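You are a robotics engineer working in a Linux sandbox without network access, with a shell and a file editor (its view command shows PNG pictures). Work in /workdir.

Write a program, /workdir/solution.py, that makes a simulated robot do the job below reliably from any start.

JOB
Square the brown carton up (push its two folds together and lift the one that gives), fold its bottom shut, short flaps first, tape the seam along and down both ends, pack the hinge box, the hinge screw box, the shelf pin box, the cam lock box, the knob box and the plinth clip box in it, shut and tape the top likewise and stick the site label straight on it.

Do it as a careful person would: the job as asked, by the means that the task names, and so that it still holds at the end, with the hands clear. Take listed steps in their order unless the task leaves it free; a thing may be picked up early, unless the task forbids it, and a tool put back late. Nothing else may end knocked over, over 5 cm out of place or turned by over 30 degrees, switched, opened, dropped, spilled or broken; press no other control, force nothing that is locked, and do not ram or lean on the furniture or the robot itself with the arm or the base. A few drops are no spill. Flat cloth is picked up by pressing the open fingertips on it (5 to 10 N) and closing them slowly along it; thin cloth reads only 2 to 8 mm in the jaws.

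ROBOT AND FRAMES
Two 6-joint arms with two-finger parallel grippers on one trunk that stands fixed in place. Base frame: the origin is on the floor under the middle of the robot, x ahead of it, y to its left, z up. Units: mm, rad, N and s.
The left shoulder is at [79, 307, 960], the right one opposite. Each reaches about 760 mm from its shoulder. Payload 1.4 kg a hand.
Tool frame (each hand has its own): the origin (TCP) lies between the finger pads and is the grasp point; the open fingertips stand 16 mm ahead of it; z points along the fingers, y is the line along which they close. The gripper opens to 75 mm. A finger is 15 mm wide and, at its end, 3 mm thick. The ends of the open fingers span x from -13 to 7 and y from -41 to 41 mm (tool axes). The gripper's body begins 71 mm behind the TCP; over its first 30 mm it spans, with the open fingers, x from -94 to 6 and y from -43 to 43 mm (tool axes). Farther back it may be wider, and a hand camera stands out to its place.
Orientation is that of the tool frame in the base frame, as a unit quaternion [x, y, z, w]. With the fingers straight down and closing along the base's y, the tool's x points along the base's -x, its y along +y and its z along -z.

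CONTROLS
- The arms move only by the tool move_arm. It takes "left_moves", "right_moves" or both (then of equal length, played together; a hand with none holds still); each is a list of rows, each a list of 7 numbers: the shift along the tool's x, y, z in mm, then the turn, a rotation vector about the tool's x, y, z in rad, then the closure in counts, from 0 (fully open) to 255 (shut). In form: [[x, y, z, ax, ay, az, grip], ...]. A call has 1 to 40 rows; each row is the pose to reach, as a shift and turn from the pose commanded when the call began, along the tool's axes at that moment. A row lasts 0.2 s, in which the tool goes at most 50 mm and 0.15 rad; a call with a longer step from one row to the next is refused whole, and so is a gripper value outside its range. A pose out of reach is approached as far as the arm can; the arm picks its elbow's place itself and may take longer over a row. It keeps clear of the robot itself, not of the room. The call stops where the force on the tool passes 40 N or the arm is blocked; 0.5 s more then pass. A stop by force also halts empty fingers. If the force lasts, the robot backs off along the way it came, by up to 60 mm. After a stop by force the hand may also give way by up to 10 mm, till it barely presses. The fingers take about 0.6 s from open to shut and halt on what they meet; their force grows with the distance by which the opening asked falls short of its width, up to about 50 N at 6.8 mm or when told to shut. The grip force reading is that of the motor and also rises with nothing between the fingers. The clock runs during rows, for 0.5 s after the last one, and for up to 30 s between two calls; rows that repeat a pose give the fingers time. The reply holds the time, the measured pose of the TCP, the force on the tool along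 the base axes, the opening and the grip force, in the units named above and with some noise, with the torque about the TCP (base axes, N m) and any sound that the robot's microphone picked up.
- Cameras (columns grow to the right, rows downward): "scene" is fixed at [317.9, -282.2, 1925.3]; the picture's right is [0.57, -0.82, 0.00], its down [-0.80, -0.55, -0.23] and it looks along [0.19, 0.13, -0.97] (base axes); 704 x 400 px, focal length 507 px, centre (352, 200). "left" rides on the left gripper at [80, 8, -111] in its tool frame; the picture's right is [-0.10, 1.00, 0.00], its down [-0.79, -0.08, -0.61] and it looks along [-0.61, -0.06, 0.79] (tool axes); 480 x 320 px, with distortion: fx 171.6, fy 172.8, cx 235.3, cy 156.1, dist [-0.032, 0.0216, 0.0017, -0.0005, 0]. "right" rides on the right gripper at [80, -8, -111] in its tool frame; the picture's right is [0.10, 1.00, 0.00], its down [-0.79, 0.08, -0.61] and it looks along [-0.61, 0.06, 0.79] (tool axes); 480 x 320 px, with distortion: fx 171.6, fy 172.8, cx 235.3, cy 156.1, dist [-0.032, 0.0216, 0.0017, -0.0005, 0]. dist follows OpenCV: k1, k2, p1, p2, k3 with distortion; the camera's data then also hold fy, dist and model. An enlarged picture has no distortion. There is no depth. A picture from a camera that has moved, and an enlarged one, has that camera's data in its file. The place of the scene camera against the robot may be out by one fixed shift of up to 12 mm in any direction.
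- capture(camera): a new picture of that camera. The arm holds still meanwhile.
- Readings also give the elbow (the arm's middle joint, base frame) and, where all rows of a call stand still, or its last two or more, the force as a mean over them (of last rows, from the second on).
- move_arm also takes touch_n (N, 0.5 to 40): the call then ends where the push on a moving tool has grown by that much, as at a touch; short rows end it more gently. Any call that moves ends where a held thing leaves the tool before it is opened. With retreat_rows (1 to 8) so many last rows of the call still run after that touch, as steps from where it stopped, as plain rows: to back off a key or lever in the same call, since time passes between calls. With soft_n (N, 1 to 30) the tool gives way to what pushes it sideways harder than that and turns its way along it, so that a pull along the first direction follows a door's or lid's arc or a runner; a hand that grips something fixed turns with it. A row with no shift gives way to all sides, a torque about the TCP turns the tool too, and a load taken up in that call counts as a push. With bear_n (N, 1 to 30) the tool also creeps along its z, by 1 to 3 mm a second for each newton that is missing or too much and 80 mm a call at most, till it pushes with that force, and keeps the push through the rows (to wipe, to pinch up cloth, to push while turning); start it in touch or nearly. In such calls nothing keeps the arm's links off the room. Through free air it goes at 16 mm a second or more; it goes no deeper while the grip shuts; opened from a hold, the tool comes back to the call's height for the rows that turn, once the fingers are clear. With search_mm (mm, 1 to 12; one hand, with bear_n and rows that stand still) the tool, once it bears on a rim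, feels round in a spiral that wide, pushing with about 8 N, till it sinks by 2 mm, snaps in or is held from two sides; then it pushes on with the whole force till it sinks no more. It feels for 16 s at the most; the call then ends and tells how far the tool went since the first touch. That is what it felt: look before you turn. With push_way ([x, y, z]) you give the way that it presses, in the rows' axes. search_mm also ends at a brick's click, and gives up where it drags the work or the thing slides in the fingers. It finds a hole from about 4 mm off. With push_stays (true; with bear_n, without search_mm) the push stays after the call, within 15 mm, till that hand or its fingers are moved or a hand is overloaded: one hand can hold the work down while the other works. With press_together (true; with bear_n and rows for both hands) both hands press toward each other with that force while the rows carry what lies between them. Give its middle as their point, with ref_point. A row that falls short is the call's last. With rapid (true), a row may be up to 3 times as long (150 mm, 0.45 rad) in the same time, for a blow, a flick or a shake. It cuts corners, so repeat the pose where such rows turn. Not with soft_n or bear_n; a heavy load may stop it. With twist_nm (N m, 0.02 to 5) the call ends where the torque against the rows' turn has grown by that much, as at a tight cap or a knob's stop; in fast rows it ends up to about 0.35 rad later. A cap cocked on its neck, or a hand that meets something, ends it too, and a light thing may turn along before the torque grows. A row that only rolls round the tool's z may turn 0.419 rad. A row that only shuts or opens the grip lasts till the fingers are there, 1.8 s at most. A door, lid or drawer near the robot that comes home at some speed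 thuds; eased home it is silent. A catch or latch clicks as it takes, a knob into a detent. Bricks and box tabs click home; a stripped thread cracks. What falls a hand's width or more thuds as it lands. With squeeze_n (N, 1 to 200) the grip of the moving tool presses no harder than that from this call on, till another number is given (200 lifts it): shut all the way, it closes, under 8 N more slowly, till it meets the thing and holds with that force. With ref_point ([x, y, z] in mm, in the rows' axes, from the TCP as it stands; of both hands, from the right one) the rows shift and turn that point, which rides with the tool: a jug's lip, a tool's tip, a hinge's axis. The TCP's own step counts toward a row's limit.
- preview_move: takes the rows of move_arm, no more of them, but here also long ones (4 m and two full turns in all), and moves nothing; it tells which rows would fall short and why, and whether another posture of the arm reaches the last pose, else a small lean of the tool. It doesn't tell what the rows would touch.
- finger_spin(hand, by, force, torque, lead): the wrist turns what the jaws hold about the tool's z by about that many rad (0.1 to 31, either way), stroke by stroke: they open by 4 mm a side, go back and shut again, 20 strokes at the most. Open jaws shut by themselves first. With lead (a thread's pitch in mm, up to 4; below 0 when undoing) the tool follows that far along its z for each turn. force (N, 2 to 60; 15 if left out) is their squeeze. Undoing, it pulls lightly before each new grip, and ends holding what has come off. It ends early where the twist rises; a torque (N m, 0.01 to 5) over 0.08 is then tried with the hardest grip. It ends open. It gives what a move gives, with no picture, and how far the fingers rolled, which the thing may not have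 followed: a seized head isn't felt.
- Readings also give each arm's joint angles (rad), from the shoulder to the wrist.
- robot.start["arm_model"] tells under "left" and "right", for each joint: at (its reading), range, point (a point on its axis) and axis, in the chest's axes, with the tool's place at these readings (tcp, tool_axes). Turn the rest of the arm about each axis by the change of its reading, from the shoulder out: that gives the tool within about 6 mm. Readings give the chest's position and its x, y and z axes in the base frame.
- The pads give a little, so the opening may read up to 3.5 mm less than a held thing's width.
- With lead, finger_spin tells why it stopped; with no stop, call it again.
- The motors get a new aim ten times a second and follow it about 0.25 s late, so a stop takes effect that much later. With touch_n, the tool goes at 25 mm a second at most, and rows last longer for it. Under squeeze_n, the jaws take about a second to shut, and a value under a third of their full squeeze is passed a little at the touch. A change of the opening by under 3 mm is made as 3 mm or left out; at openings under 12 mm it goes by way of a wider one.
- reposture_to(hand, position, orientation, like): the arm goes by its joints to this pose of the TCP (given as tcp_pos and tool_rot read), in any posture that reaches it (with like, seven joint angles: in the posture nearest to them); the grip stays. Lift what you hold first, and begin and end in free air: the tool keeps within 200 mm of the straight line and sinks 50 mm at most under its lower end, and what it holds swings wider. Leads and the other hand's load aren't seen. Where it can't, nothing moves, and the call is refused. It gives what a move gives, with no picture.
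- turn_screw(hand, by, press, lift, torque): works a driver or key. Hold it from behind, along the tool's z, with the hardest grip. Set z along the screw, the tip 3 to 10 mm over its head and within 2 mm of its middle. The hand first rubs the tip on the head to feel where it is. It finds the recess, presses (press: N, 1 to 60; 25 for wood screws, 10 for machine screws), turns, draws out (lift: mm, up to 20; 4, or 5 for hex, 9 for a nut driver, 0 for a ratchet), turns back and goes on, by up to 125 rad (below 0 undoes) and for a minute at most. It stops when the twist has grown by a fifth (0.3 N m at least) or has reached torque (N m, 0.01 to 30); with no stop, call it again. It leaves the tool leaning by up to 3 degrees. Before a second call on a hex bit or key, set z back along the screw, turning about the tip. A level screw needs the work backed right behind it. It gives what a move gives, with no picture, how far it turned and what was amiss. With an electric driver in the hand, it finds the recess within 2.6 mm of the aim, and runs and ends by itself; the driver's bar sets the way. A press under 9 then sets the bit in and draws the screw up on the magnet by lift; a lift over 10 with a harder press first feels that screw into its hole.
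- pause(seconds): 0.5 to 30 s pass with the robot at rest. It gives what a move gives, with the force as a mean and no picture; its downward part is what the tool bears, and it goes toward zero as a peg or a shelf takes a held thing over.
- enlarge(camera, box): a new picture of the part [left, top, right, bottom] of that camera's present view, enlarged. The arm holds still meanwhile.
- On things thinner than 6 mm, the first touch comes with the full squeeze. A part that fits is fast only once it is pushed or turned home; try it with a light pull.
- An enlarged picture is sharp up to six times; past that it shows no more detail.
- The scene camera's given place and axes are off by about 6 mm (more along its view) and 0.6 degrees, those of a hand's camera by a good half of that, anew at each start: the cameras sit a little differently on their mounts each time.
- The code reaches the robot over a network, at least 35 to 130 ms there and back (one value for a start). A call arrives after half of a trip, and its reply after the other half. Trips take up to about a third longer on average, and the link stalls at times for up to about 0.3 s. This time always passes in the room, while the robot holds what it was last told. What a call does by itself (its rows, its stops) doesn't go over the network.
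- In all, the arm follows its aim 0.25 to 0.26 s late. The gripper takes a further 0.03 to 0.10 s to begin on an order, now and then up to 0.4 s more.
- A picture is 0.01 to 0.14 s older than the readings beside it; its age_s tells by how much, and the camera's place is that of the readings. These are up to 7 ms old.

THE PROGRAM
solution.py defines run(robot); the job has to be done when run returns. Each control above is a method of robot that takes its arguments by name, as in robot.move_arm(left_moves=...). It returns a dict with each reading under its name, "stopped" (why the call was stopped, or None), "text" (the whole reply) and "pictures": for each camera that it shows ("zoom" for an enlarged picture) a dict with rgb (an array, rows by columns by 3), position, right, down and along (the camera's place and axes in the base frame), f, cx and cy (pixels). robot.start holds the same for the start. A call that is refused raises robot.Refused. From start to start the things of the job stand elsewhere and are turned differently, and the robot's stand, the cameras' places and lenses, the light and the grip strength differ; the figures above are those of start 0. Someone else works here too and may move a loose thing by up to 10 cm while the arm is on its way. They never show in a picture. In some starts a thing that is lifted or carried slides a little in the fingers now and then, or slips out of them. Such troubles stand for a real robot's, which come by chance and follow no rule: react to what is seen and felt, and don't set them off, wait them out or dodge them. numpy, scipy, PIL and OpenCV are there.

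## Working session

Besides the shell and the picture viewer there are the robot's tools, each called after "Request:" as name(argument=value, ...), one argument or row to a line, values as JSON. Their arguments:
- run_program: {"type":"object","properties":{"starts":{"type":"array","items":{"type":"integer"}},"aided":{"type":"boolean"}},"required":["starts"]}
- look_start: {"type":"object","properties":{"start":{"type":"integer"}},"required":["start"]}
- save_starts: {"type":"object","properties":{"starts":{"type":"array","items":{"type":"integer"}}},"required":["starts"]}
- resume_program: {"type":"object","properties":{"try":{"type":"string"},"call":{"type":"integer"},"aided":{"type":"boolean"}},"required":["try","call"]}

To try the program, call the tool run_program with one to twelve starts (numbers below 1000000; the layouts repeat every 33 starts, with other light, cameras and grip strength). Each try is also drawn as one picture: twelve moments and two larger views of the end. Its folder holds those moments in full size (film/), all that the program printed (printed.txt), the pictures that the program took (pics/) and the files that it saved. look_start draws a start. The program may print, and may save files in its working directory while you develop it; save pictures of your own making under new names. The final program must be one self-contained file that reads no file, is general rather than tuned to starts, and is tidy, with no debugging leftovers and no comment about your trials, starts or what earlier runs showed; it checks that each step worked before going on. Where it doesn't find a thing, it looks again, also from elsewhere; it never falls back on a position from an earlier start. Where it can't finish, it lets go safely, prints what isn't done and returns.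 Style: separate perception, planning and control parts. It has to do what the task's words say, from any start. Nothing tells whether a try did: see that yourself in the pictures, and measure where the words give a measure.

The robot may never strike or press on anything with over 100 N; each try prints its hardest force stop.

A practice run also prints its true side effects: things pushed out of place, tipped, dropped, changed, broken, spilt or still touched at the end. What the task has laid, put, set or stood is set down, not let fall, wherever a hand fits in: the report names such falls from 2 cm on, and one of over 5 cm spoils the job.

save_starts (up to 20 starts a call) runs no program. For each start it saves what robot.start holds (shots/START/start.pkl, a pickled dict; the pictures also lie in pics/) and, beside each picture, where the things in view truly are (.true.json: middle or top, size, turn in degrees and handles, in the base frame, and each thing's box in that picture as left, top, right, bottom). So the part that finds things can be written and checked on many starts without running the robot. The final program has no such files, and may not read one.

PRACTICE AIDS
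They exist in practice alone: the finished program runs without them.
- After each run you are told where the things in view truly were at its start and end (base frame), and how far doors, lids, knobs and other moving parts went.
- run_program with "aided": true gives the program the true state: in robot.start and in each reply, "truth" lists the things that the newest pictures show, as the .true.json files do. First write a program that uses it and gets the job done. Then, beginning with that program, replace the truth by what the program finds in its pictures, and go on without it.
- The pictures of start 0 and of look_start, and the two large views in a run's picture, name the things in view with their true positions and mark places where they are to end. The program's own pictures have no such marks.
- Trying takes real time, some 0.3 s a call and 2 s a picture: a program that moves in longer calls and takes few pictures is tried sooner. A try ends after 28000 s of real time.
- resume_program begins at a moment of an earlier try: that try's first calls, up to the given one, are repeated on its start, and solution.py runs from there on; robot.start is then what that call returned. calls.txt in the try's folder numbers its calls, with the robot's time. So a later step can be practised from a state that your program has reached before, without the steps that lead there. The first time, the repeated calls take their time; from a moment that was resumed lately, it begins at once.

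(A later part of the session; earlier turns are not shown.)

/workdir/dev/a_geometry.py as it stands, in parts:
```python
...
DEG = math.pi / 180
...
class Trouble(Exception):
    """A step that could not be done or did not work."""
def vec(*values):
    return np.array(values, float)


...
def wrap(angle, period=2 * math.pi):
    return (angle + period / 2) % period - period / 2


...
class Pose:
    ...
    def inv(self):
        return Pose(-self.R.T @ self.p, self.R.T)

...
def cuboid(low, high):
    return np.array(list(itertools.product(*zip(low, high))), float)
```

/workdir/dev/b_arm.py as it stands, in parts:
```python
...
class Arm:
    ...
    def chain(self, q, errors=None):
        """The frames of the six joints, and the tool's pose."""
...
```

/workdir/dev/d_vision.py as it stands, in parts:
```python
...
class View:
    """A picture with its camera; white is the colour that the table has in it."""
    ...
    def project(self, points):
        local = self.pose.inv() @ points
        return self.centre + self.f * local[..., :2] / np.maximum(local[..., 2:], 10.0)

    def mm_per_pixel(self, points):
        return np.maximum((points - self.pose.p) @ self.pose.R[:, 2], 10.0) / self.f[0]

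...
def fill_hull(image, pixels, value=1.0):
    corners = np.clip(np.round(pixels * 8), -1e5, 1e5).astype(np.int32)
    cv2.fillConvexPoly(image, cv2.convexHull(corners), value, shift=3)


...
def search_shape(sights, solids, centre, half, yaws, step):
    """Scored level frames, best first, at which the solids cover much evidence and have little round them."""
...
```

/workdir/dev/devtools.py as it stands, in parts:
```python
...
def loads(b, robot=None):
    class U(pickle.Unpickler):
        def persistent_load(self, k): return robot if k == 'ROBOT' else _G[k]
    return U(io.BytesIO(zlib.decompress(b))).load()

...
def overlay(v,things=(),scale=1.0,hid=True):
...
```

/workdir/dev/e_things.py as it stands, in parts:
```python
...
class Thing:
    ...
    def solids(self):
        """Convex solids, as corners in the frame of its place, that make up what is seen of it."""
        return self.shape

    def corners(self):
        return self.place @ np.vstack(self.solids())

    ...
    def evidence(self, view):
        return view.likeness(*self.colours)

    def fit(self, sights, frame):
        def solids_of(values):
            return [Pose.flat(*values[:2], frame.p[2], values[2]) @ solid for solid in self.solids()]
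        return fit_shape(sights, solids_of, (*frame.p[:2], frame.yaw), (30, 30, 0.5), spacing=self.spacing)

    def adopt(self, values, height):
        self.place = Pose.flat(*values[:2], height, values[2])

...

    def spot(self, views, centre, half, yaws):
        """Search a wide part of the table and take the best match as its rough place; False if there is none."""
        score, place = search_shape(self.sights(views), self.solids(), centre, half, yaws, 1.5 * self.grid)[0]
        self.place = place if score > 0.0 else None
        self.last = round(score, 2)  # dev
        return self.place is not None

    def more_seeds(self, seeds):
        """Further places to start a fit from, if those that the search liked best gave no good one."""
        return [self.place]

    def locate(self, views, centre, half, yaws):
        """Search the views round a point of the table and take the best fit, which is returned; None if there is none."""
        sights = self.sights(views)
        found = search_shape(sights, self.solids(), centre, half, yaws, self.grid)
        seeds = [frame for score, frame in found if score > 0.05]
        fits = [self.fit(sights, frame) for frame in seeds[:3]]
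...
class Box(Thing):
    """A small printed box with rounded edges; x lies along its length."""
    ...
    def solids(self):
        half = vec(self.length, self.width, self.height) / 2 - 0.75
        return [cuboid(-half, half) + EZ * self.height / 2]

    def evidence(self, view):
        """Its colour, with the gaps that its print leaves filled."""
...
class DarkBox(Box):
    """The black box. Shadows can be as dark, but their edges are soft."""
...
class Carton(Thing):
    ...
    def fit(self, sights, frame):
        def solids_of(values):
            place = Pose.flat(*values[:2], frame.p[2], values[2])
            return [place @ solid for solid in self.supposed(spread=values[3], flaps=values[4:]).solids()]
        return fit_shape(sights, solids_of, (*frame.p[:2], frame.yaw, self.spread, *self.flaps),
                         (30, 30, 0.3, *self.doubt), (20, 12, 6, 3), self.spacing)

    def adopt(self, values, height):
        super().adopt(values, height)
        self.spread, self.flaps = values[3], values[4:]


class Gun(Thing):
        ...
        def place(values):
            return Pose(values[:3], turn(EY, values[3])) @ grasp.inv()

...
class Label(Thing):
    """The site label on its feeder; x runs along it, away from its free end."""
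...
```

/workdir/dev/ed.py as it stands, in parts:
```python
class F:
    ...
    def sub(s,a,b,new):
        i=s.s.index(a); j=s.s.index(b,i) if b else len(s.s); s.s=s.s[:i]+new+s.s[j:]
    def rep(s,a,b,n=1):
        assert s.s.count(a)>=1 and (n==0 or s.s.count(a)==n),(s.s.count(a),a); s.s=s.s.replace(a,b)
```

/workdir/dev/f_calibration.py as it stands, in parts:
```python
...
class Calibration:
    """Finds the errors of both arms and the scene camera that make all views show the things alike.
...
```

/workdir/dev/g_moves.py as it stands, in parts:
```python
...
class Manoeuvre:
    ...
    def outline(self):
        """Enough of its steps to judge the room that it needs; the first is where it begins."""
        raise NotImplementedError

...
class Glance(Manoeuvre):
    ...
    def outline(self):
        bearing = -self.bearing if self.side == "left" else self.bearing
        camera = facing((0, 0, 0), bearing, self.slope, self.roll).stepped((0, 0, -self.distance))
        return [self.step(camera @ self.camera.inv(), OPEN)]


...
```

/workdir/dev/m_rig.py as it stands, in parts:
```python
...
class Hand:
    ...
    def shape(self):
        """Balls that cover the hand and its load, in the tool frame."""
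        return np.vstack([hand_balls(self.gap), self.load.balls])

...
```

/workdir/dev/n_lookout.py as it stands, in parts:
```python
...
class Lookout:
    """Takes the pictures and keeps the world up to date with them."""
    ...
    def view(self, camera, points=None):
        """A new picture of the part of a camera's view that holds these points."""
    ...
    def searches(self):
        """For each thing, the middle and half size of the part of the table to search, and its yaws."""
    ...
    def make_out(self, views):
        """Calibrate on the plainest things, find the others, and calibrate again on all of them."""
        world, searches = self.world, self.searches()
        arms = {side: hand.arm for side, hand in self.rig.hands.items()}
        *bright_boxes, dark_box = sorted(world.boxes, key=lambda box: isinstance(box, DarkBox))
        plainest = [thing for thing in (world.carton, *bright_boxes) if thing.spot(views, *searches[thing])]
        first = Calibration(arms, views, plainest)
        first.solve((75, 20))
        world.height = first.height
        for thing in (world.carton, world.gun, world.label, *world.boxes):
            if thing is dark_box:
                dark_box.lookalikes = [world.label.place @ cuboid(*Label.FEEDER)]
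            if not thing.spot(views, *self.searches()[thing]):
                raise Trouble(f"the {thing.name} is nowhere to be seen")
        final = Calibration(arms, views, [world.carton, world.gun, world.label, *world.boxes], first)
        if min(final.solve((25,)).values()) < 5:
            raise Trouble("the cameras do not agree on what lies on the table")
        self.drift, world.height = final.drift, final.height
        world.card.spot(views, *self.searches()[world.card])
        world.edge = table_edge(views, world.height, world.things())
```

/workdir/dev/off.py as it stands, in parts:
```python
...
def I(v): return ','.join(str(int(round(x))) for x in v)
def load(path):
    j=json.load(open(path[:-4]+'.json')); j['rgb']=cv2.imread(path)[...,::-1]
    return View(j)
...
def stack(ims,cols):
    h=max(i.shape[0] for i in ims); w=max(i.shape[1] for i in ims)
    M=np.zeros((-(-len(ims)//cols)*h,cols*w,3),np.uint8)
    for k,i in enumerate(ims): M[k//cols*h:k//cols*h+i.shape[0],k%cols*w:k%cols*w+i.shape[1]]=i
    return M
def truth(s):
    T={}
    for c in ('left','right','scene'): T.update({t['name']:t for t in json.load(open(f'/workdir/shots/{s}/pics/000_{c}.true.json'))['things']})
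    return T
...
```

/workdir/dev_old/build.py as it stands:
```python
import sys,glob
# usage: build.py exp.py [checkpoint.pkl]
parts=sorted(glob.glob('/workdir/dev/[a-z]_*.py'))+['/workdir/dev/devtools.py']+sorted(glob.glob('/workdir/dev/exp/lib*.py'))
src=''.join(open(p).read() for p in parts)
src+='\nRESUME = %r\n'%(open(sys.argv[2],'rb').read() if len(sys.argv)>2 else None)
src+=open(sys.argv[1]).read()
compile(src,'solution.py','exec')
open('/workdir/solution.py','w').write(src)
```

```bash
cd /workdir; ls shots/13 shots/13/pics 2>/dev/null | head; python3 - <<'E'
import json,glob
for f in glob.glob('/workdir/shots/13/pics/*scene*.true.json'):
    for t in json.load(open(f)):
        if 'box' in t['name']: print(t['name'],t.get('centre'),t.get('yaw'))
E
cat dev/off.py | cut -c1-220; cat dev/f_calibration.py; sed -n '/^def search_shape/,/^def table/p' dev/d_vision.py
```

```text
shots/13:
pics
start.pkl

shots/13/pics:
000_left.json
000_left.png
000_left.true.json
000_right.json
000_right.png
# offline helpers
import glob,json,pickle,os,sys,time
for _p in sorted(glob.glob('/workdir/dev/[a-z]_*.py')): exec(compile(open(_p).read(),_p,'exec'))
np.set_printoptions(precision=1, suppress=True, linewidth=170)
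def I(v): return ','.join(str(int(round(x))) for x in v)
def load(path):
    j=json.load(open(path[:-4]+'.json')); j['rgb']=cv2.imread(path)[...,::-1]
    return View(j)
def rect(v,frame,ur,vr,res,grid=10):
    """picture of the frame's xy plane: x to the right, y down"""
    us=np.arange(ur[0],ur[1],res);vs=np.arange(vr[0],vr[1],res)
    U,V=np.meshgrid(us,vs); px=v.project(frame@np.stack([U,V,U*0],-1)).astype('f4')
    im=cv2.remap(v.rgb[...,::-1].copy(),px[...,0],px[...,1],cv2.INTER_CUBIC)
    if grid:
      for u in range(int(math.ceil(ur[0]/grid))*grid,int(ur[1]),grid):
        for w in range(int(math.ceil(vr[0]/grid))*grid,int(vr[1]),grid):
            c=(int(round((u-ur[0])/res)),int(round((w-vr[0])/res)))
            big=u%(5*grid)==0 and w%(5*grid)==0
            cv2.circle(im,c,2 if big else 1,(0,0,255) if big else (255,80,0),-1)
            if big: cv2.putText(im,f'{u},{w}',(c[0]+2,c[1]-3),0,0.35,(0,200,0),1)
    return im
def stack(ims,cols):
    h=max(i.shape[0] for i in ims); w=max(i.shape[1] for i in ims)
    M=np.zeros((-(-len(ims)//cols)*h,cols*w,3),np.uint8)
    for k,i in enumerate(ims): M[k//cols*h:k//cols*h+i.shape[0],k%cols*w:k%cols*w+i.shape[1]]=i
    return M
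def truth(s):
    T={}
    for c in ('left','right','scene'): T.update({t['name']:t for t in json.load(open(f'/workdir/shots/{s}/pics/000_{c}.true.json'))['things']})
    return T
def flat_truth(s):
    T=truth(s)
    if 'brown carton' in T: t=T['brown carton']; return Pose.flat(*t['centre'][:2],740,(t['yaw']+90)*DEG)
    for n,off in (('back wall',170),('left wall',-35)):
        if 'brown carton '+n in T:
            t=T['brown carton '+n]; a=t['axis']; return Pose.flat(*t['centre'][:2],740,math.atan2(-a[1],-a[0])).stepped((0,off,0))
    t=T['brown carton inside']; return Pose.flat(*t['top'][:2],740,(t['yaw']+90)*DEG).stepped((45,0,0))
exec(compile(open('/workdir/dev/devtools.py').read(),'devtools','exec'))
if 'Job' not in globals():
    class Job: pass
def views(s,run='051'): return loads(open(f'/workdir/runs/{run}_start{s}/views.pkl','rb').read())


# ======================================================================================
# Perception: bringing the cameras and the arms into agreement
# ======================================================================================

class Calibration:
    """Finds the errors of both arms and the scene camera that make all views show the things alike.

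    The unknowns, each in units of its expected spread, are the arms' errors, the scene camera's
    drift, the table's height, the things' places, and a little play of its own for every view.
    """

    def __init__(self, arms, views, things, earlier=None):
        self.arms, self.views, self.things = arms, views, things
        self.first_places = [thing.place for thing in things]
        spreads = {side: Arm.ERROR_SPREAD for side in SIDES}
        spreads.update(scene=np.repeat((0.7 * DEG, 9.0), 3), height=vec(8.0))
        spreads.update({thing: vec(40, 40, 0.1) for thing in things})
        spreads.update({view: np.repeat((0.1 * DEG, 0.8), 3) / (1 if view.camera in SIDES else 30) for view in views})
        ends = np.cumsum([len(spread) for spread in spreads.values()])
        self.slots = {key: slice(end - len(spread), end) for (key, spread), end in zip(spreads.items(), ends)}
        self.spread = np.concatenate(list(spreads.values()))
        self.values = np.zeros(len(self.spread))
        for key in (*SIDES, "scene", "height") if earlier else ():
            self.values[self.slots[key]] = earlier.values[earlier.slots[key]]
        self.evidence = {(view, thing): thing.evidence(view) for view in views for thing in things}
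        self.twists, self.drift, self.height = {}, Pose(), TABLE_HEIGHT

    def solve(self, rough_reaches):
        """Returns, for each hand, the number of its views that agree well with the result."""
        self.apply()
        for half in rough_reaches:
            self.improve([self.rough_marks(view, thing, half) for view, thing in self.evidence], 6.0)
        for reach in (12, 7, 4, 3):
            pairs = [self.fine_marks(view, thing, reach) for view, thing in self.evidence]
            self.improve(pairs, max(1.0, reach / 4))
        close = collections.Counter()
        for pair in pairs:
            close[pair[0]] += np.sum(np.abs(self.equations(*pair)[1]) < 1.5)
        return {side: sum(view.camera == side and count > 60 for view, count in close.items()) for side in SIDES}

    def apply(self):
        self.height = TABLE_HEIGHT + self.values[self.slots["height"]][0]
        for side in SIDES:
            self.arms[side].set_errors(self.values[self.slots[side]])
        for thing, place in zip(self.things, self.first_places):
            x, y, yaw = self.values[self.slots[thing]]
            thing.place = Pose.flat(place.p[0] + x, place.p[1] + y, self.height, place.yaw + yaw)
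        for view in self.views:
            if view.camera in SIDES:
                pose, self.twists[view] = self.arms[view.camera].camera(view.read, view.told)
            else:
                pose = displaced(view.told, self.values[self.slots["scene"]])
                self.drift = pose @ view.told.inv()
                self.twists[view] = frame_twists(Pose(pose.p))
            view.pose = pose @ displaced(Pose(), self.values[self.slots[view]])

    def rough_marks(self, view, thing, half):
        """Where a search finds the middle of a thing, as two marks; none if it isn't plain to see."""
        middle, count = np.vstack(thing.solids()).mean(0), 0
        found = thing.place
        if sample(view.hidden, view.project(thing.place @ middle)[None, None], 1.0)[0, 0] < 0.5:
            score, found = search_shape([(view, self.evidence[view, thing])], thing.solids(), thing.place.p,
                                        (half, half), [thing.place.yaw], thing.grid)[0]
            count = 2 * (score > 0.4)
        normals = np.eye(2)[:count] * view.mm_per_pixel(thing.place @ middle)
        return view, thing, np.tile(middle, (count, 1)), normals, np.tile(view.project(found @ middle), (count, 1))

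    def fine_marks(self, view, thing, reach):
        solids = thing.solids()
        marks = Marks(view, self.evidence[view, thing], [thing.place @ solid for solid in solids], reach, thing.spacing)
        strong = marks.strong
        return view, thing, marks.points(np.vstack(solids))[strong], marks.normals[strong], marks.found[strong]

    def equations(self, view, thing, own_points, normals, found):
        """How the marks' misses change with each unknown, and the misses."""
        points = thing.place @ own_points
        local = view.pose.inv() @ points
        flat = normals * view.f / local[:, 2:]
        ways = np.column_stack([flat, -np.sum(flat * local[:, :2], 1) / local[:, 2]]) @ view.pose.R.T
        wrenches = np.hstack([np.cross(points, ways), ways])
        slopes = np.zeros((len(points), len(self.values)))
        slopes[:, self.slots[view.camera]] = -wrenches @ self.twists[view].T
        slopes[:, self.slots[view]] = -wrenches @ frame_twists(view.pose).T
        slopes[:, self.slots[thing]] = wrenches @ frame_twists(Pose(thing.place.p))[[3, 4, 2]].T
        slopes[:, self.slots["height"]] = ways[:, 2:]
        return slopes * self.spread, np.sum((view.project(points) - found) * normals, 1)

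    def improve(self, pairs, tolerance):
        slopes, misses = zip(*(self.equations(*pair) for pair in pairs))
        step, _ = robust_step(np.vstack(slopes), np.concatenate(misses), self.values / self.spread, tolerance)
        self.values = self.values + step * self.spread
        self.apply()
def search_shape(sights, solids, centre, half, yaws, step):
    """Scored level frames, best first, at which the solids cover much evidence and have little round them."""
    span = int(np.linalg.norm(np.vstack(solids)[:, :2], axis=1).max() / step) + 5
    scores = []
    for height, outlines in layers(solids):
        points = plane_grid(Pose(centre + EZ * height), np.add(half, span * step), step)
        votes = voters = 0
        for view, evidence in sights:
            pixels = view.project(points)
            seen = 1 - sample(view.hidden, pixels, 1.0)
            votes, voters = votes + seen * (sample(evidence, pixels) - 0.4), voters + seen
        votes = votes / np.maximum(voters, max(1.0, len(sights) / 3))
        scores.append([])
        for yaw in yaws:
            inside = np.zeros((2 * span + 1,) * 2, np.float32)
            for outline in outlines:
                fill_hull(inside, outline @ turn(EZ, yaw)[:2, :2].T / step + span)
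            around = cv2.dilate(inside, np.ones((7, 7), np.uint8)) - inside
            kernel = inside / max(inside.sum(), 1) - 0.5 * around / max(around.sum(), 1)
            scores[-1].append(cv2.filter2D(votes, -1, kernel, borderType=cv2.BORDER_CONSTANT)[span:-span, span:-span])
    found = []
    for yaw, table in zip(yaws, np.mean(scores, 0)):
        _, score, _, place = cv2.minMaxLoc(table)
        shift = (place - (vec(*table.shape[::-1]) - 1) / 2) * step
        found.append((score, Pose.flat(*(centre[:2] + shift), centre[2], yaw)))
    return sorted(found, key=lambda entry: -entry[0])


class Marks:
    """Points along the outline of convex solids, and where the evidence ends near each of them."""

    def __init__(self, view, evidence, solids, reach, spacing):
        self.view = view
        corners = np.vstack(solids)
        pixels, cover = view.project(corners), np.zeros_like(view.hidden)
        ends, shares, first = [(0, 1)], [0.5], 0
        for solid in solids:
            own = pixels[first:first + len(solid)]
            fill_hull(cover, own)
            hull = cv2.convexHull(own.astype(np.float32), returnPoints=False)[:, 0] + first
            for a, b in zip(hull, np.roll(hull, -1)):
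                length = np.linalg.norm(pixels[b] - pixels[a]) * view.mm_per_pixel(corners[a])
                count = min(round(length / spacing), 60)
                ends += [(a, b)] * count
                shares += [(k + 0.5) / count for k in range(count)]
            first += len(solid)
        self.ends, self.shares = np.array(ends), np.array(shares)[:, None]
        points = self.points(corners)
        along = pixels[self.ends[:, 1]] - pixels[self.ends[:, 0]]
        normals = along[:, ::-1] * (1, -1) / (np.linalg.norm(along, axis=1, keepdims=True) + 1e-9)
        marks, scale = view.project(points), view.mm_per_pixel(points)[:, None]
        offsets = np.arange(-reach - 4, reach + 4.1, 0.5)
        lines = marks[:, None] + (normals / scale)[:, None] * offsets[:, None]
        covered = sample(view.hidden, lines, 1.0) > 0.1
        keep = (sample(cover, (marks + 2.5 * normals)[None])[0] < 0.5) & (scale[:, 0] * view.f[0] > 40)
        keep &= ~covered[:, np.abs(offsets) <= 3].any(1) & (np.arange(len(keep)) > 0)
        falls = -ndimage.gaussian_filter1d(sample(evidence, lines), 2.5, axis=1, order=1) * 6.3
        falls[ndimage.maximum_filter1d(covered, 9, axis=1)] = 0
        peaks = falls * (falls == ndimage.maximum_filter1d(falls, 5, axis=1))
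        best = np.argmax(peaks * (1 - 0.5 * np.abs(offsets) / (reach + 2)), axis=1)[keep]
        crest = np.maximum(falls[keep] - 0.7 * falls[keep, best, None], 1e-9) * (np.abs(offsets - offsets[best, None]) < 3)
        self.ends, self.shares, self.normals = self.ends[keep], self.shares[keep], (normals * scale)[keep]
        self.found = np.sum(lines[keep] * crest[..., None], 1) / crest.sum(1, keepdims=True)
        self.strong = falls[keep, best] > 0.25

    def points(self, corners):
        return corners[self.ends[:, 0]] * (1 - self.shares) + corners[self.ends[:, 1]] * self.shares

    def misses(self, corners):
        """How many millimetres the outline of these corners lies outside each clear edge."""
        return np.sum((self.view.project(self.points(corners)) - self.found) * self.normals, 1)[self.strong]


Fit = collections.namedtuple("Fit", "values agreement spread")


def fit_shape(sights, solids_of, values, leeway, reaches=(10, 5, 3), spacing=8.0):
    """Adjust a shape's values till its outline lies on the evidence in each (view, evidence) pair.

    The fit tells the share of the visible outline that agrees, and how well each value is known.
    """
    start = values = np.array(values, float)
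    leeway = np.array(leeway, float)
    for reach in reaches:
        solids = solids_of(values)
        marks = [Marks(view, evidence, solids, reach, spacing) for view, evidence in sights]

        def misses(trial):
            corners = np.vstack(solids_of(trial))
            return np.concatenate([mark.misses(corners) for mark in marks])

        missed = misses(values)
        slopes = np.column_stack([misses(values + nudge) - missed for nudge in np.diag(leeway) / 100]) * 100
        step, knowledge = robust_step(slopes, missed, (values - start) / leeway, max(1.0, reach / 4))
        values = values + step * leeway
    agreeing = np.sum(np.abs(misses(values)) < 2.5) / max(sum(len(mark.strong) for mark in marks), 12)
    return Fit(values, agreeing, np.sqrt(np.diag(np.linalg.inv(knowledge))) * leeway)


def robust_step(slopes, misses, strays, tolerance):
    """The step that removes the misses, outliers aside, and keeps the values near their prior."""
    step = np.zeros(len(strays))
    for widening in (4, 2, 1, 1):
        weights = 0.25 / (1 + ((misses + slopes @ step) / (tolerance * widening)) ** 2)
        knowledge = slopes.T @ (slopes * weights[:, None]) + np.eye(len(step))
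        step = -np.linalg.solve(knowledge, slopes.T @ (weights * misses) + strays)
    return step, knowledgeTraceback (most recent call last):
  File "<stdin>", line 4, in <module>
TypeError: string indices must be integers, not 'str'
```

```bash
cd /workdir; export OMP_NUM_THREADS=1; cat > /tmp/a.py <<'E'
exec(open('/workdir/dev/off.py').read())
for f in sorted(glob.glob('/workdir/runs/07[5-9]_*/cp_01.pkl')+glob.glob('/workdir/runs/08*/cp_01.pkl')):
    s=int(f.split('start')[1].split('/')[0])
    try: n,job=loads(open(f,'rb').read())
    except Exception as e: print(f,e); continue
    T=truth(s)
    out=[]
    for b in job.world.boxes:
        t=T.get(b.name)
        out.append('?' if not t else f"{math.dist(t['centre'][:2],b.place.p[:2]):.0f}")
    k=job.world.boxes[4]; t=T.get('knob box')
    print(f[14:26],out,I(k.place.p[:2]),t and t['centre'],getattr(k,'last',None))
E
timeout 200 python3 /tmp/a.py; ls runs/*/views.pkl | tr '\n' ' '; sed -n '1,/^def search_shape/p' dev/d_vision.py; sed -n '/^def table_colour/,/^class/p' dev/e_things.py dev/d_vision.py | head -50
```

```text
079_start0/c ['2', '2', '3', '2', '2', '3'] 531,69 [531.0, 67.0, 759.0] 0.41
079_start1/c ['10', '9', '9', '11', '10', '11'] 428,191 [438.0, 189.0, 759.0] 0.44
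079_start10/ ['7', '7', '7', '7', '8', '8'] 487,-16 [492.0, -9.0, 759.0] 0.33
079_start11/ ['12', '11', '11', '11', '12', '10'] 506,332 [518.0, 332.0, 759.0] 0.35
079_start5/c ['8', '8', '8', '7', '8', '8'] 415,128 [423.0, 130.0, 759.0] 0.31
079_start6/c ['6', '7', '6', '6', '6', '5'] 646,173 [643.0, 168.0, 759.0] 0.38
079_start7/c ['7', '4', '3', '8', '5', '5'] 291,282 [295.0, 280.0, 759.0] 0.42
079_start9/c ['1', '1', '1', '1', '2', '1'] 384,33 [385.0, 34.0, 759.0] 0.44
081_start0/c ['2', '2', '2', '2', '2', '2'] 532,69 [531.0, 67.0, 759.0] 0.41
081_start1/c ['11', '9', '9', '11', '17', '11'] 422,182 [438.0, 189.0, 759.0] 0.44
081_start10/ ['7', '7', '7', '8', '15', '9'] 485,-23 [492.0, -9.0, 759.0] 0.37
081_start12/ ['9', '9', '9', '8', '16', '10'] 531,-10 [531.0, 6.0, 759.0] 0.45
081_start13/ ['3', '3', '2', '3', '185', '3'] 388,331 [291.0, 173.0, 759.0] 0.29
081_start14/ ['6', '5', '6', '5', '23', '7'] 535,0 [546.0, -20.0, 759.0] 0.42
081_start6/c ['7', '7', '6', '6', '8', '6'] 648,175 [643.0, 168.0, 759.0] 0.43
081_start7/c ['7', '4', '3', '7', '6', '5'] 291,284 [295.0, 280.0, 759.0] 0.46
runs/051_start0/views.pkl runs/051_start11/views.pkl runs/051_start18/views.pkl runs/051_start4/views.pkl runs/051_start6/views.pkl runs/051_start7/views.pkl runs/051_start9/views.pkl runs/076_start0/views.pkl runs/077_start0/views.pkl runs/078_start8/views.pkl 

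# ======================================================================================
# Perception: pictures, colours and the fitting of shapes to them
# ======================================================================================

class View:
    """A picture with its camera; white is the colour that the table has in it."""

    def __init__(self, picture, camera="scene", read=None):
        self.camera, self.read = camera, read
        self.rgb = np.ascontiguousarray(picture["rgb"], np.uint8)
        axes = np.column_stack([picture["right"], picture["down"], picture["along"]])
        self.pose = self.told = Pose(picture["position"], Rotation.from_matrix(axes).as_matrix())
        self.f = vec(picture["f"], picture.get("fy", picture["f"]))
        self.centre = vec(picture["cx"], picture["cy"]) - 0.5
        self.size = vec(self.rgb.shape[1], self.rgb.shape[0])
        self.white = vec(150, 150, 150)
        self.hidden = np.zeros(self.rgb.shape[:2], np.float32)

    def project(self, points):
        local = self.pose.inv() @ points
        return self.centre + self.f * local[..., :2] / np.maximum(local[..., 2:], 10.0)

    def mm_per_pixel(self, points):
        return np.maximum((points - self.pose.p) @ self.pose.R[:, 2], 10.0) / self.f[0]

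    def rays(self, pixels):
        flat = (np.asarray(pixels, float) - self.centre) / self.f
        return np.concatenate([flat, np.ones(flat.shape[:-1] + (1,))], -1) @ self.pose.R.T

    def at_height(self, pixels, z):
        rays = self.rays(pixels)
        return self.pose.p + rays * (z - self.pose.p[2]) / rays[..., 2:]

    def box_round(self, points):
        """The part of the picture, in its own proportions, that holds these points."""
        pixels = self.project(np.asarray(points, float))
        low, high = np.clip(pixels.min(0), 0, self.size), np.clip(pixels.max(0), 0, self.size)
        half = self.size / 2 * float(np.clip(((high - low) / self.size).max(), 1 / 6, 1))
        middle = np.clip((low + high) / 2, half, self.size - half)
        return np.concatenate([middle - half, middle + half]).round()

    def hide(self, parts, margin):
        """Mark as not seen what the hull of each group of balls covers."""
        for balls in parts:
            ahead = balls[(self.pose.inv() @ balls[:, :3])[:, 2] > balls[:, 3]]
            rims = [Pose.aimed(ball[:3], ball[:3] - self.pose.p, self.pose.R[:, 0]) @ ring(ball[3] + margin)
                    for ball in ahead]
            if rims:
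                fill_hull(self.hidden, self.project(np.vstack(rims)))

    def tone(self):
        """Redness, blueness and lightness against the table."""
        logs = np.log((cv2.GaussianBlur(self.rgb.astype(np.float32), (0, 0), 0.7) + 8) / (self.white + 8))
        return logs[..., 0] - logs[..., 1], logs[..., 2] - logs[..., 1], logs[..., 1]

    def likeness(self, *colours):
        """From 0 to 1: how much each pixel looks like one of these colours."""
        red, blue, light = self.tone
        found = []
        for colour in colours:
            grey = ramp(np.hypot(red, blue), 0.2, 0.1)
            if colour == "black":
                found.append(grey * ramp(light, -0.5, -0.9))
            elif colour == "white":
                found.append(grey * ramp(light, 0.0, 0.25))
            else:
                against = (red + 1j * blue) / complex(*COLOURS[colour])
                found.append(ramp(against.real, 0.25, 0.75) * ramp(against.real, 1.9, 1.5)
                             * ramp(np.abs(np.angle(against)), 0.4, 0.2))
        return np.max(found, 0).astype(np.float32)


COLOURS = {"brown": (0.19, -0.26), "blue": (-0.2, 0.34), "red": (0.69, -0.06), "yellow": (0.165, -0.83),
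           "green": (-0.245, -0.235), "orange": (0.54, -0.44), "amber": (0.385, -0.67), "scarlet": (0.94, -0.08)}


def ramp(values, none, full):
    return np.clip((values - none) / (full - none), 0, 1)


def fill_hull(image, pixels, value=1.0):
    corners = np.clip(np.round(pixels * 8), -1e5, 1e5).astype(np.int32)
    cv2.fillConvexPoly(image, cv2.convexHull(corners), value, shift=3)


def sample(image, pixels, outside=0.0):
    """The image's values at a table of pixel places."""
    pixels = np.asarray(pixels, np.float32)
    return cv2.remap(image, pixels[..., 0], pixels[..., 1], cv2.INTER_LINEAR, borderValue=outside)


def plane_grid(frame, half, step):
    """Points of a frame's xy plane: rows follow y and columns x."""
    x, y = np.meshgrid(*(np.arange(-round(h / step), round(h / step) + 1) * step for h in half))
    return frame @ np.stack([x, y, np.zeros_like(x)], -1)


def layers(solids):
    """Convex solids cut into a few level layers: the height of each, and the outlines in it."""
    clouds = [np.vstack([(solid[:, None] * share + solid * (1 - share)).reshape(-1, 3) for share in (0, 0.2, 0.4)])
              for solid in solids]
    low, high = np.vstack(solids)[:, 2].min() - 0.1, np.vstack(solids)[:, 2].max() + 0.1
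    bounds = np.linspace(low, high, 1 + int(np.clip((high - low) / 12, 1, 6)))
    for bottom, top in zip(bounds, bounds[1:]):
        parts = [cloud[(cloud[:, 2] >= bottom) & (cloud[:, 2] <= top), :2] for cloud in clouds]
        yield (bottom + top) / 2, [cv2.convexHull(part.astype(np.float32))[:, 0] for part in parts if len(part)]


def search_shape(sights, solids, centre, half, yaws, step):
def table_colour(views, height):
    """The colour of the table: the commonest light grey where the work lies."""
    colours = []
    for view in views:
        pixels = view.project(plane_grid(Pose((500, -170, height)), (130, 420), 6))
        colours.append(sample(view.rgb, pixels)[sample(view.hidden, pixels, 1.0) < 0.1].astype(float))
    colours = np.vstack(colours)
    return np.median(colours[(np.ptp(colours, axis=1) < 0.27 * colours.max(1)) & (colours.max(1) > 60)], 0)


def table_edge(views, height, things):
    """The x of the table's near edge: the line, near the nearest thing, at which plain table ends in most views."""
    nearest = min(thing.corners()[:, 0].min() + 35 * isinstance(thing, Carton) for thing in things)
    points = plane_grid(Pose((nearest - 45, -150, height)), (55, 450), 2)
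    steps = np.zeros(points.shape[1])
    for view in views:
        pixels, hidden = view.project(points), view.hidden.copy()
        for thing in things:
            fill_hull(hidden, view.project(thing.corners()))
        red, blue, light = tone = np.array([sample(part.astype(np.float32), pixels) for part in view.tone])
        plain = ndimage.minimum_filter1d(sample(hidden, pixels, 1.0) < 0.1, 9, axis=1)
        plain &= np.roll((np.hypot(red, blue) < 0.08) & (np.abs(light) < 0.4), -5, axis=1)
        change = np.sum(np.clip(ndimage.gaussian_filter1d(tone, 1.0, axis=2, order=1), -0.03, 0.03) * plain, 1)
        steps += np.sqrt(np.linalg.norm(change, axis=0))
    return points[0, np.argmax(steps), 0]


class World:
```

```bash
cd /workdir; export OMP_NUM_THREADS=1; ls runs/081_start13/pics | head -44 | grep png | tr '\n' ' '; cat runs/081_start13/pics/$(ls runs/081_start13/pics | grep json | sed -n 8p); ls runs/*/cp_01.pkl | tr '\n' ' '; cat dev/ed.py; cat dev/build.py
```

```text
000_left.png 000_right.png 000_scene.png 006_zoom.png 007_zoom.png 008_zoom.png 009_zoom.png 014_zoom.png 018_zoom.png 023_zoom.png 027_zoom.png 030_zoom.png 034_zoom.png 037_zoom.png 041_zoom.png 046_zoom.png 049_zoom.png 053_zoom.png 057_zoom.png 060_zoom.png 065_zoom.png 069_zoom.png {"position": [565.1, 300.2, 1136.0], "right": [0.2147, -0.2662, 0.9397], "down": [-0.9753, -0.0067, 0.221], "along": [-0.0525, -0.9639, -0.2611], "f": 170.9, "cx": 235.7, "cy": 156.8, "age_s": 0.053}runs/069_start0/cp_01.pkl runs/069_start1/cp_01.pkl runs/069_start2/cp_01.pkl runs/069_start3/cp_01.pkl runs/069_start4/cp_01.pkl runs/069_start5/cp_01.pkl runs/069_start6/cp_01.pkl runs/069_start7/cp_01.pkl runs/073_start0/cp_01.pkl runs/073_start1/cp_01.pkl runs/073_start2/cp_01.pkl runs/073_start3/cp_01.pkl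 runs/073_start5/cp_01.pkl runs/073_start6/cp_01.pkl runs/073_start7/cp_01.pkl runs/073_start8/cp_01.pkl runs/079_start0/cp_01.pkl runs/079_start1/cp_01.pkl runs/079_start10/cp_01.pkl runs/079_start11/cp_01.pkl runs/079_start5/cp_01.pkl runs/079_start6/cp_01.pkl runs/079_start7/cp_01.pkl runs/079_start9/cp_01.pkl runs/081_start0/cp_01.pkl runs/081_start1/cp_01.pkl runs/081_start10/cp_01.pkl runs/081_start12/cp_01.pkl runs/081_start13/cp_01.pkl runs/081_start14/cp_01.pkl runs/081_start6/cp_01.pkl runs/081_start7/cp_01.pkl class F:
    def __init__(s,n): s.n='/workdir/dev/'+n; s.s=open(s.n).read()
    def __enter__(s): return s
    def __exit__(s,t,*a):
        if t is None: open(s.n,'w').write(s.s)
    def sub(s,a,b,new):
        i=s.s.index(a); j=s.s.index(b,i) if b else len(s.s); s.s=s.s[:i]+new+s.s[j:]
    def rep(s,a,b,n=1):
        assert s.s.count(a)>=1 and (n==0 or s.s.count(a)==n),(s.s.count(a),a); s.s=s.s.replace(a,b)
import sys,glob
# usage: build.py exp.py [checkpoint.pkl]   |  build.py final
parts=sorted(glob.glob('/workdir/dev/[a-z]_*.py'))
src=''.join(open(p).read() for p in parts)
if sys.argv[1]=='final':
    src=''.join(l for l in src.splitlines(True) if not l.rstrip().endswith('# dev'))
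else:
    src+=open('/workdir/dev/devtools.py').read()+'\nRESUME = %r\n'%([open(a,'rb').read() for a in sys.argv[2:]],)+open(sys.argv[1]).read()
compile(src,'solution.py','exec')
open('/workdir/solution.py','w').write(src)
```

```bash
cd /workdir; export OMP_NUM_THREADS=1; cat >> dev/off.py <<'E'
def survey_views(run):
    """the survey's views of a run, rebuilt from its pictures with the calibration that it ended with"""
    n,job=loads(open(f'{run}/cp_01.pkl','rb').read()); eyes,rig=job.eyes,job.rig
    files=[f for f in sorted(glob.glob(f'{run}/pics/*_zoom.png'),key=lambda f:int(os.path.basename(f).split('_')[0]))][1:20]
    class R:
        def enlarge(s,**k): return {'pictures':{'zoom':s.pic}}
    rig.robot=R(); out=[]
    for k,f in enumerate(files):
        cam='scene' if k<3 else 'left' if k<11 else 'right'
        pic=json.load(open(f[:-4]+'.json')); pic['rgb']=cv2.imread(f)[...,::-1]; rig.robot.pic=pic
        for s,h in rig.hands.items():
            h.read=View(pic).told@eyes.seats[s].inv() if s==cam else h.arm.chain(vec(*eyes.ASIDE[s])*DEG)[1]
        out.append(eyes.view(cam))
    return job,out
E
cat > /tmp/a.py <<'E'
exec(open('/workdir/dev/off.py').read())
job,V=survey_views('/workdir/runs/081_start13')
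k=job.world.boxes[4]
ims=[]
for v in V[:1]+V[3:11]:
    a=overlay(v,[k],260/v.size[1]); e=cv2.resize((k.evidence(v)/1.6*255).astype(np.uint8),a.shape[1::-1])
    ims+=[a[:,:390],cv2.cvtColor(e,cv2.COLOR_GRAY2BGR)[:,:390]]
cv2.imwrite('/tmp/m.png',stack(ims,4))
E
timeout 200 python3 /tmp/a.py
```

```text
(no output)
```

View /tmp/m.png

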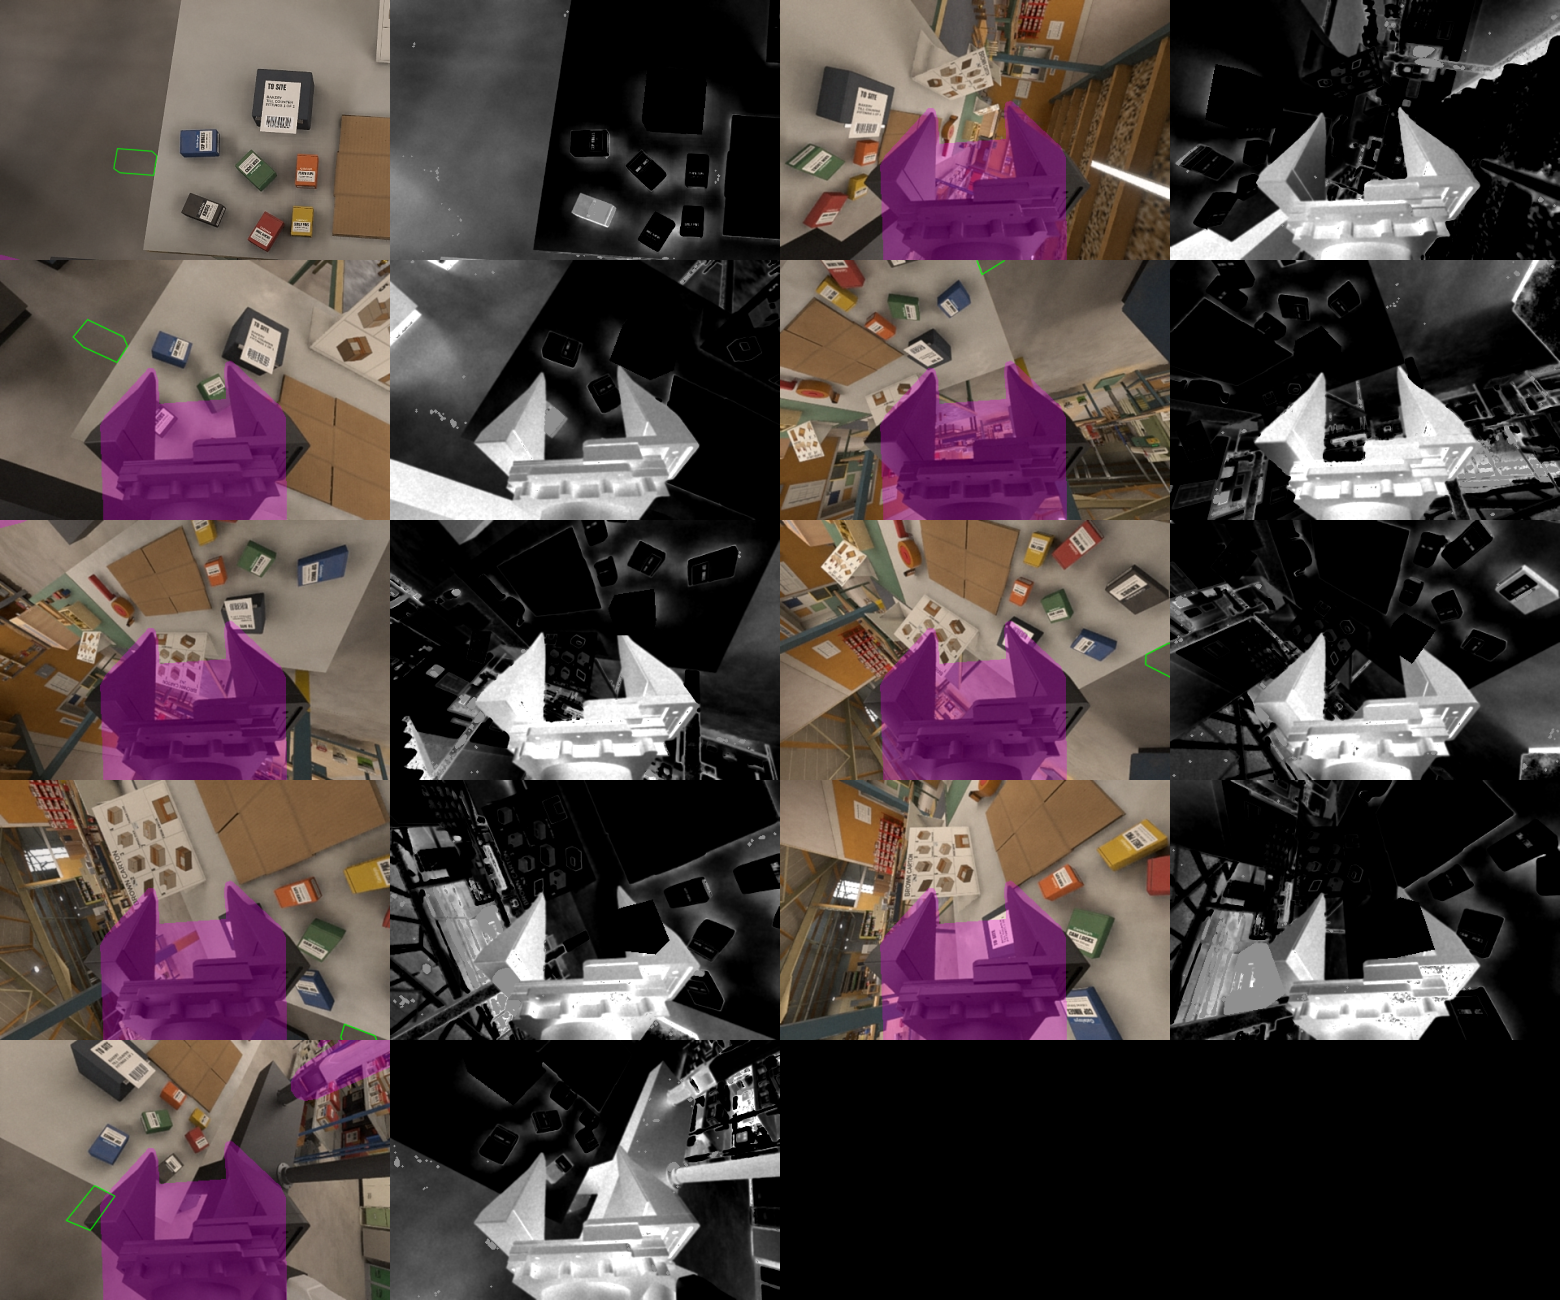

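```bash
cd /workdir; export OMP_NUM_THREADS=1; cat > /tmp/e.py <<'E'
exec(open('/workdir/dev/ed.py').read())
with F('e_things.py') as f:
    f.rep('''    def more_seeds(self, seeds):
        shifts =''','''    def spot(self, views, centre, half, yaws):
        """Of the darkest patches that are seen from above, take the one that has the box's outline."""
        sights, fits = self.sights(view for view in views if view.camera == "scene"), []
        unvisited = [(view, evidence.copy()) for view, evidence in sights]
        while len(fits) < 60 and all(fit.agreement < 0.85 for fit in fits):
            _, self.place = search_shape(unvisited, self.solids(), centre, half, yaws, 1.5 * self.grid)[0]
            fits += [self.fit(sights, seed) for seed in self.more_seeds([self.place])[1:]]
            for view, evidence in unvisited:
                fill_hull(evidence, view.project(self.corners()), 0.3)
        best = max(fits, key=lambda fit: fit.agreement * (fit.spread[:2].max() < self.vaguest))
        self.adopt(best.values, centre[2])
        self.last = round(best.agreement, 2), len(fits)  # dev
        return best.agreement > 0.6

    def more_seeds(self, seeds):
        shifts =''')
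with F('n_lookout.py') as f:
    f.sub('''        for thing in (world.carton, world.gun, world.label, *world.boxes):
            if thing is dark_box''','''        if min(final''','''        coloured = [world.carton, world.gun, world.label, *bright_boxes]
        self.spot(views, coloured)
        final = Calibration(arms, views, coloured, first)
''')
    f.rep('''        world.card.spot(views,''','''        dark_box.lookalikes = [world.label.place @ cuboid(*Label.FEEDER)]
        self.spot(views, [dark_box])
        world.card.spot(views,''')
    f.s+='''
    def spot(self, views, things):
        for thing in things:
            if not thing.spot(views, *self.searches()[thing]):
                raise Trouble(f"the {thing.name} is nowhere to be seen")
'''
E
python3 /tmp/e.py; cat > /tmp/a.py <<'E'
exec(open('/workdir/dev/off.py').read())
runs=[f'073_start{s}' for s in (2,3,8)]+['069_start4']+[f'079_start{s}' for s in (5,9,11)]+[f'081_start{s}' for s in (0,1,6,7,10,12,13,14)]
for r in runs[int(sys.argv[1])::2]:
    try: job,V=survey_views('/workdir/runs/'+r)
    except Exception as e: print(r,repr(e)); continue
    T=truth(int(r.split('start')[1])); w=job.world
    common=np.mean([np.subtract(T[b.name]['centre'][:2],b.place.p[:2]) for b in w.boxes if b.name!='knob box' and b.name in T],0)
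    k=DarkBox(*Box.KINDS[4]); k.lookalikes=[w.label.place @ cuboid(*Label.FEEDER)]
    t=time.time(); ok=k.spot(V,vec(480,140,w.height),(290,300),Lookout.ANY_YAW)
    ag=[round(b.fit(b.sights(V[:1]),b.place).agreement,2) for b in w.boxes if b.name!='knob box']
    print(r,ok,k.last,T['knob box']['centre'][:2]-k.place.p[:2]-common,round(wrap(k.place.yaw-T['knob box']['yaw']*DEG,math.pi/2)/DEG,1),round(time.time()-t,1),np.array(ag)*100)
E
timeout 400 python3 /tmp/a.py 0 & timeout 400 python3 /tmp/a.py 1; wait
```

```text
073_start3 True (np.float64(0.94), 5) [0.3 0.6] -0.4 0.6 [100. 100. 100. 100.  97.]
069_start4 True (np.float64(1.0), 5) [0.5 0.4] 0.5 0.3 [ 94.  93. 100. 100. 100.]
079_start9 True (np.float64(0.69), 60) [-19.7  -9.7] -3.2 2.6 [  0.   0.  74.   0. 100.]
081_start0 True (np.float64(0.99), 5) [0.2 0.2] 0.3 0.5 [100.  90. 100.  91. 100.]
081_start6 True (np.float64(1.0), 5) [-0.8 -1.2] 0.6 0.5 [ 99. 100.  87. 100. 100.]
081_start10 False (np.float64(0.42), 60) [13.9 14. ] 1.0 2.3 [100.  98.  81. 100.  81.]
081_start13 True (np.float64(1.0), 5) [-0.2  0.5] -0.2 0.5 [ 96. 100. 100. 100. 100.]
073_start2 True (np.float64(0.91), 25) [-0.1  0.1] -1.0 1.1 [ 96. 100. 100. 100. 100.]
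073_start8 True (np.float64(0.79), 60) [ 0.1 -0.7] -0.5 1.7 [100. 100. 100. 100. 100.]
079_start5 True (np.float64(0.77), 60) [-0.3  0.9] -1.1 1.8 [ 87. 100. 100. 100.  88.]
079_start11 True (np.float64(0.78), 60) [0.2 0.1] -0.2 1.8 [100. 100. 100.  91.  83.]
081_start1 True (np.float64(0.95), 5) [ 0.1 -0.7] 0.8 0.3 [100. 100. 100.  86. 100.]
081_start7 False (np.float64(0.45), 60) [ -3.4 -19.6] 1.6 1.8 [ 88.  88.  81. 100.  91.]
081_start12 True (np.float64(0.8), 60) [-0.8  0.6] -0.1 1.9 [100. 100.  78.  67. 100.]
081_start14 True (np.float64(0.95), 5) [-0.3  0.7] 0.1 0.3 [100. 100. 100.  95. 100.]
```

```bash
cd /workdir; export OMP_NUM_THREADS=1; cat > /tmp/a2.py <<'E'
exec(open('/workdir/dev/off.py').read())
ims=[]
for r in ('079_start9','081_start10','081_start7','079_start5'):
    job,V=survey_views('/workdir/runs/'+r); w=job.world
    k=DarkBox(*Box.KINDS[4]); k.lookalikes=[w.label.place @ cuboid(*Label.FEEDER)]
    k.spot(V,vec(480,140,w.height),(290,300),Lookout.ANY_YAW)
    v=V[0]; x,y=v.project(k.place.p).astype(int); sl=np.s_[max(y-70,0):y+70,max(x-100,0):x+100]
    print(v.size,v.mm_per_pixel(k.place.p))
    ims+=[overlay(v,w.boxes,280/v.size[1]),cv2.resize(overlay(v,[k])[sl],None,fx=2,fy=2),cv2.resize(cv2.cvtColor((k.evidence(v)/1.6*255).astype(np.uint8),cv2.COLOR_GRAY2BGR)[sl],None,fx=2,fy=2)]
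cv2.imwrite('/tmp/m.png',stack(ims,3))
E
timeout 200 python3 /tmp/a2.py
```

```text
[704. 400.] 1.0344670950535833
[704. 400.] 1.689338386370208
[704. 400.] 1.8602934021752942
[704. 400.] 1.7807656669962137
```

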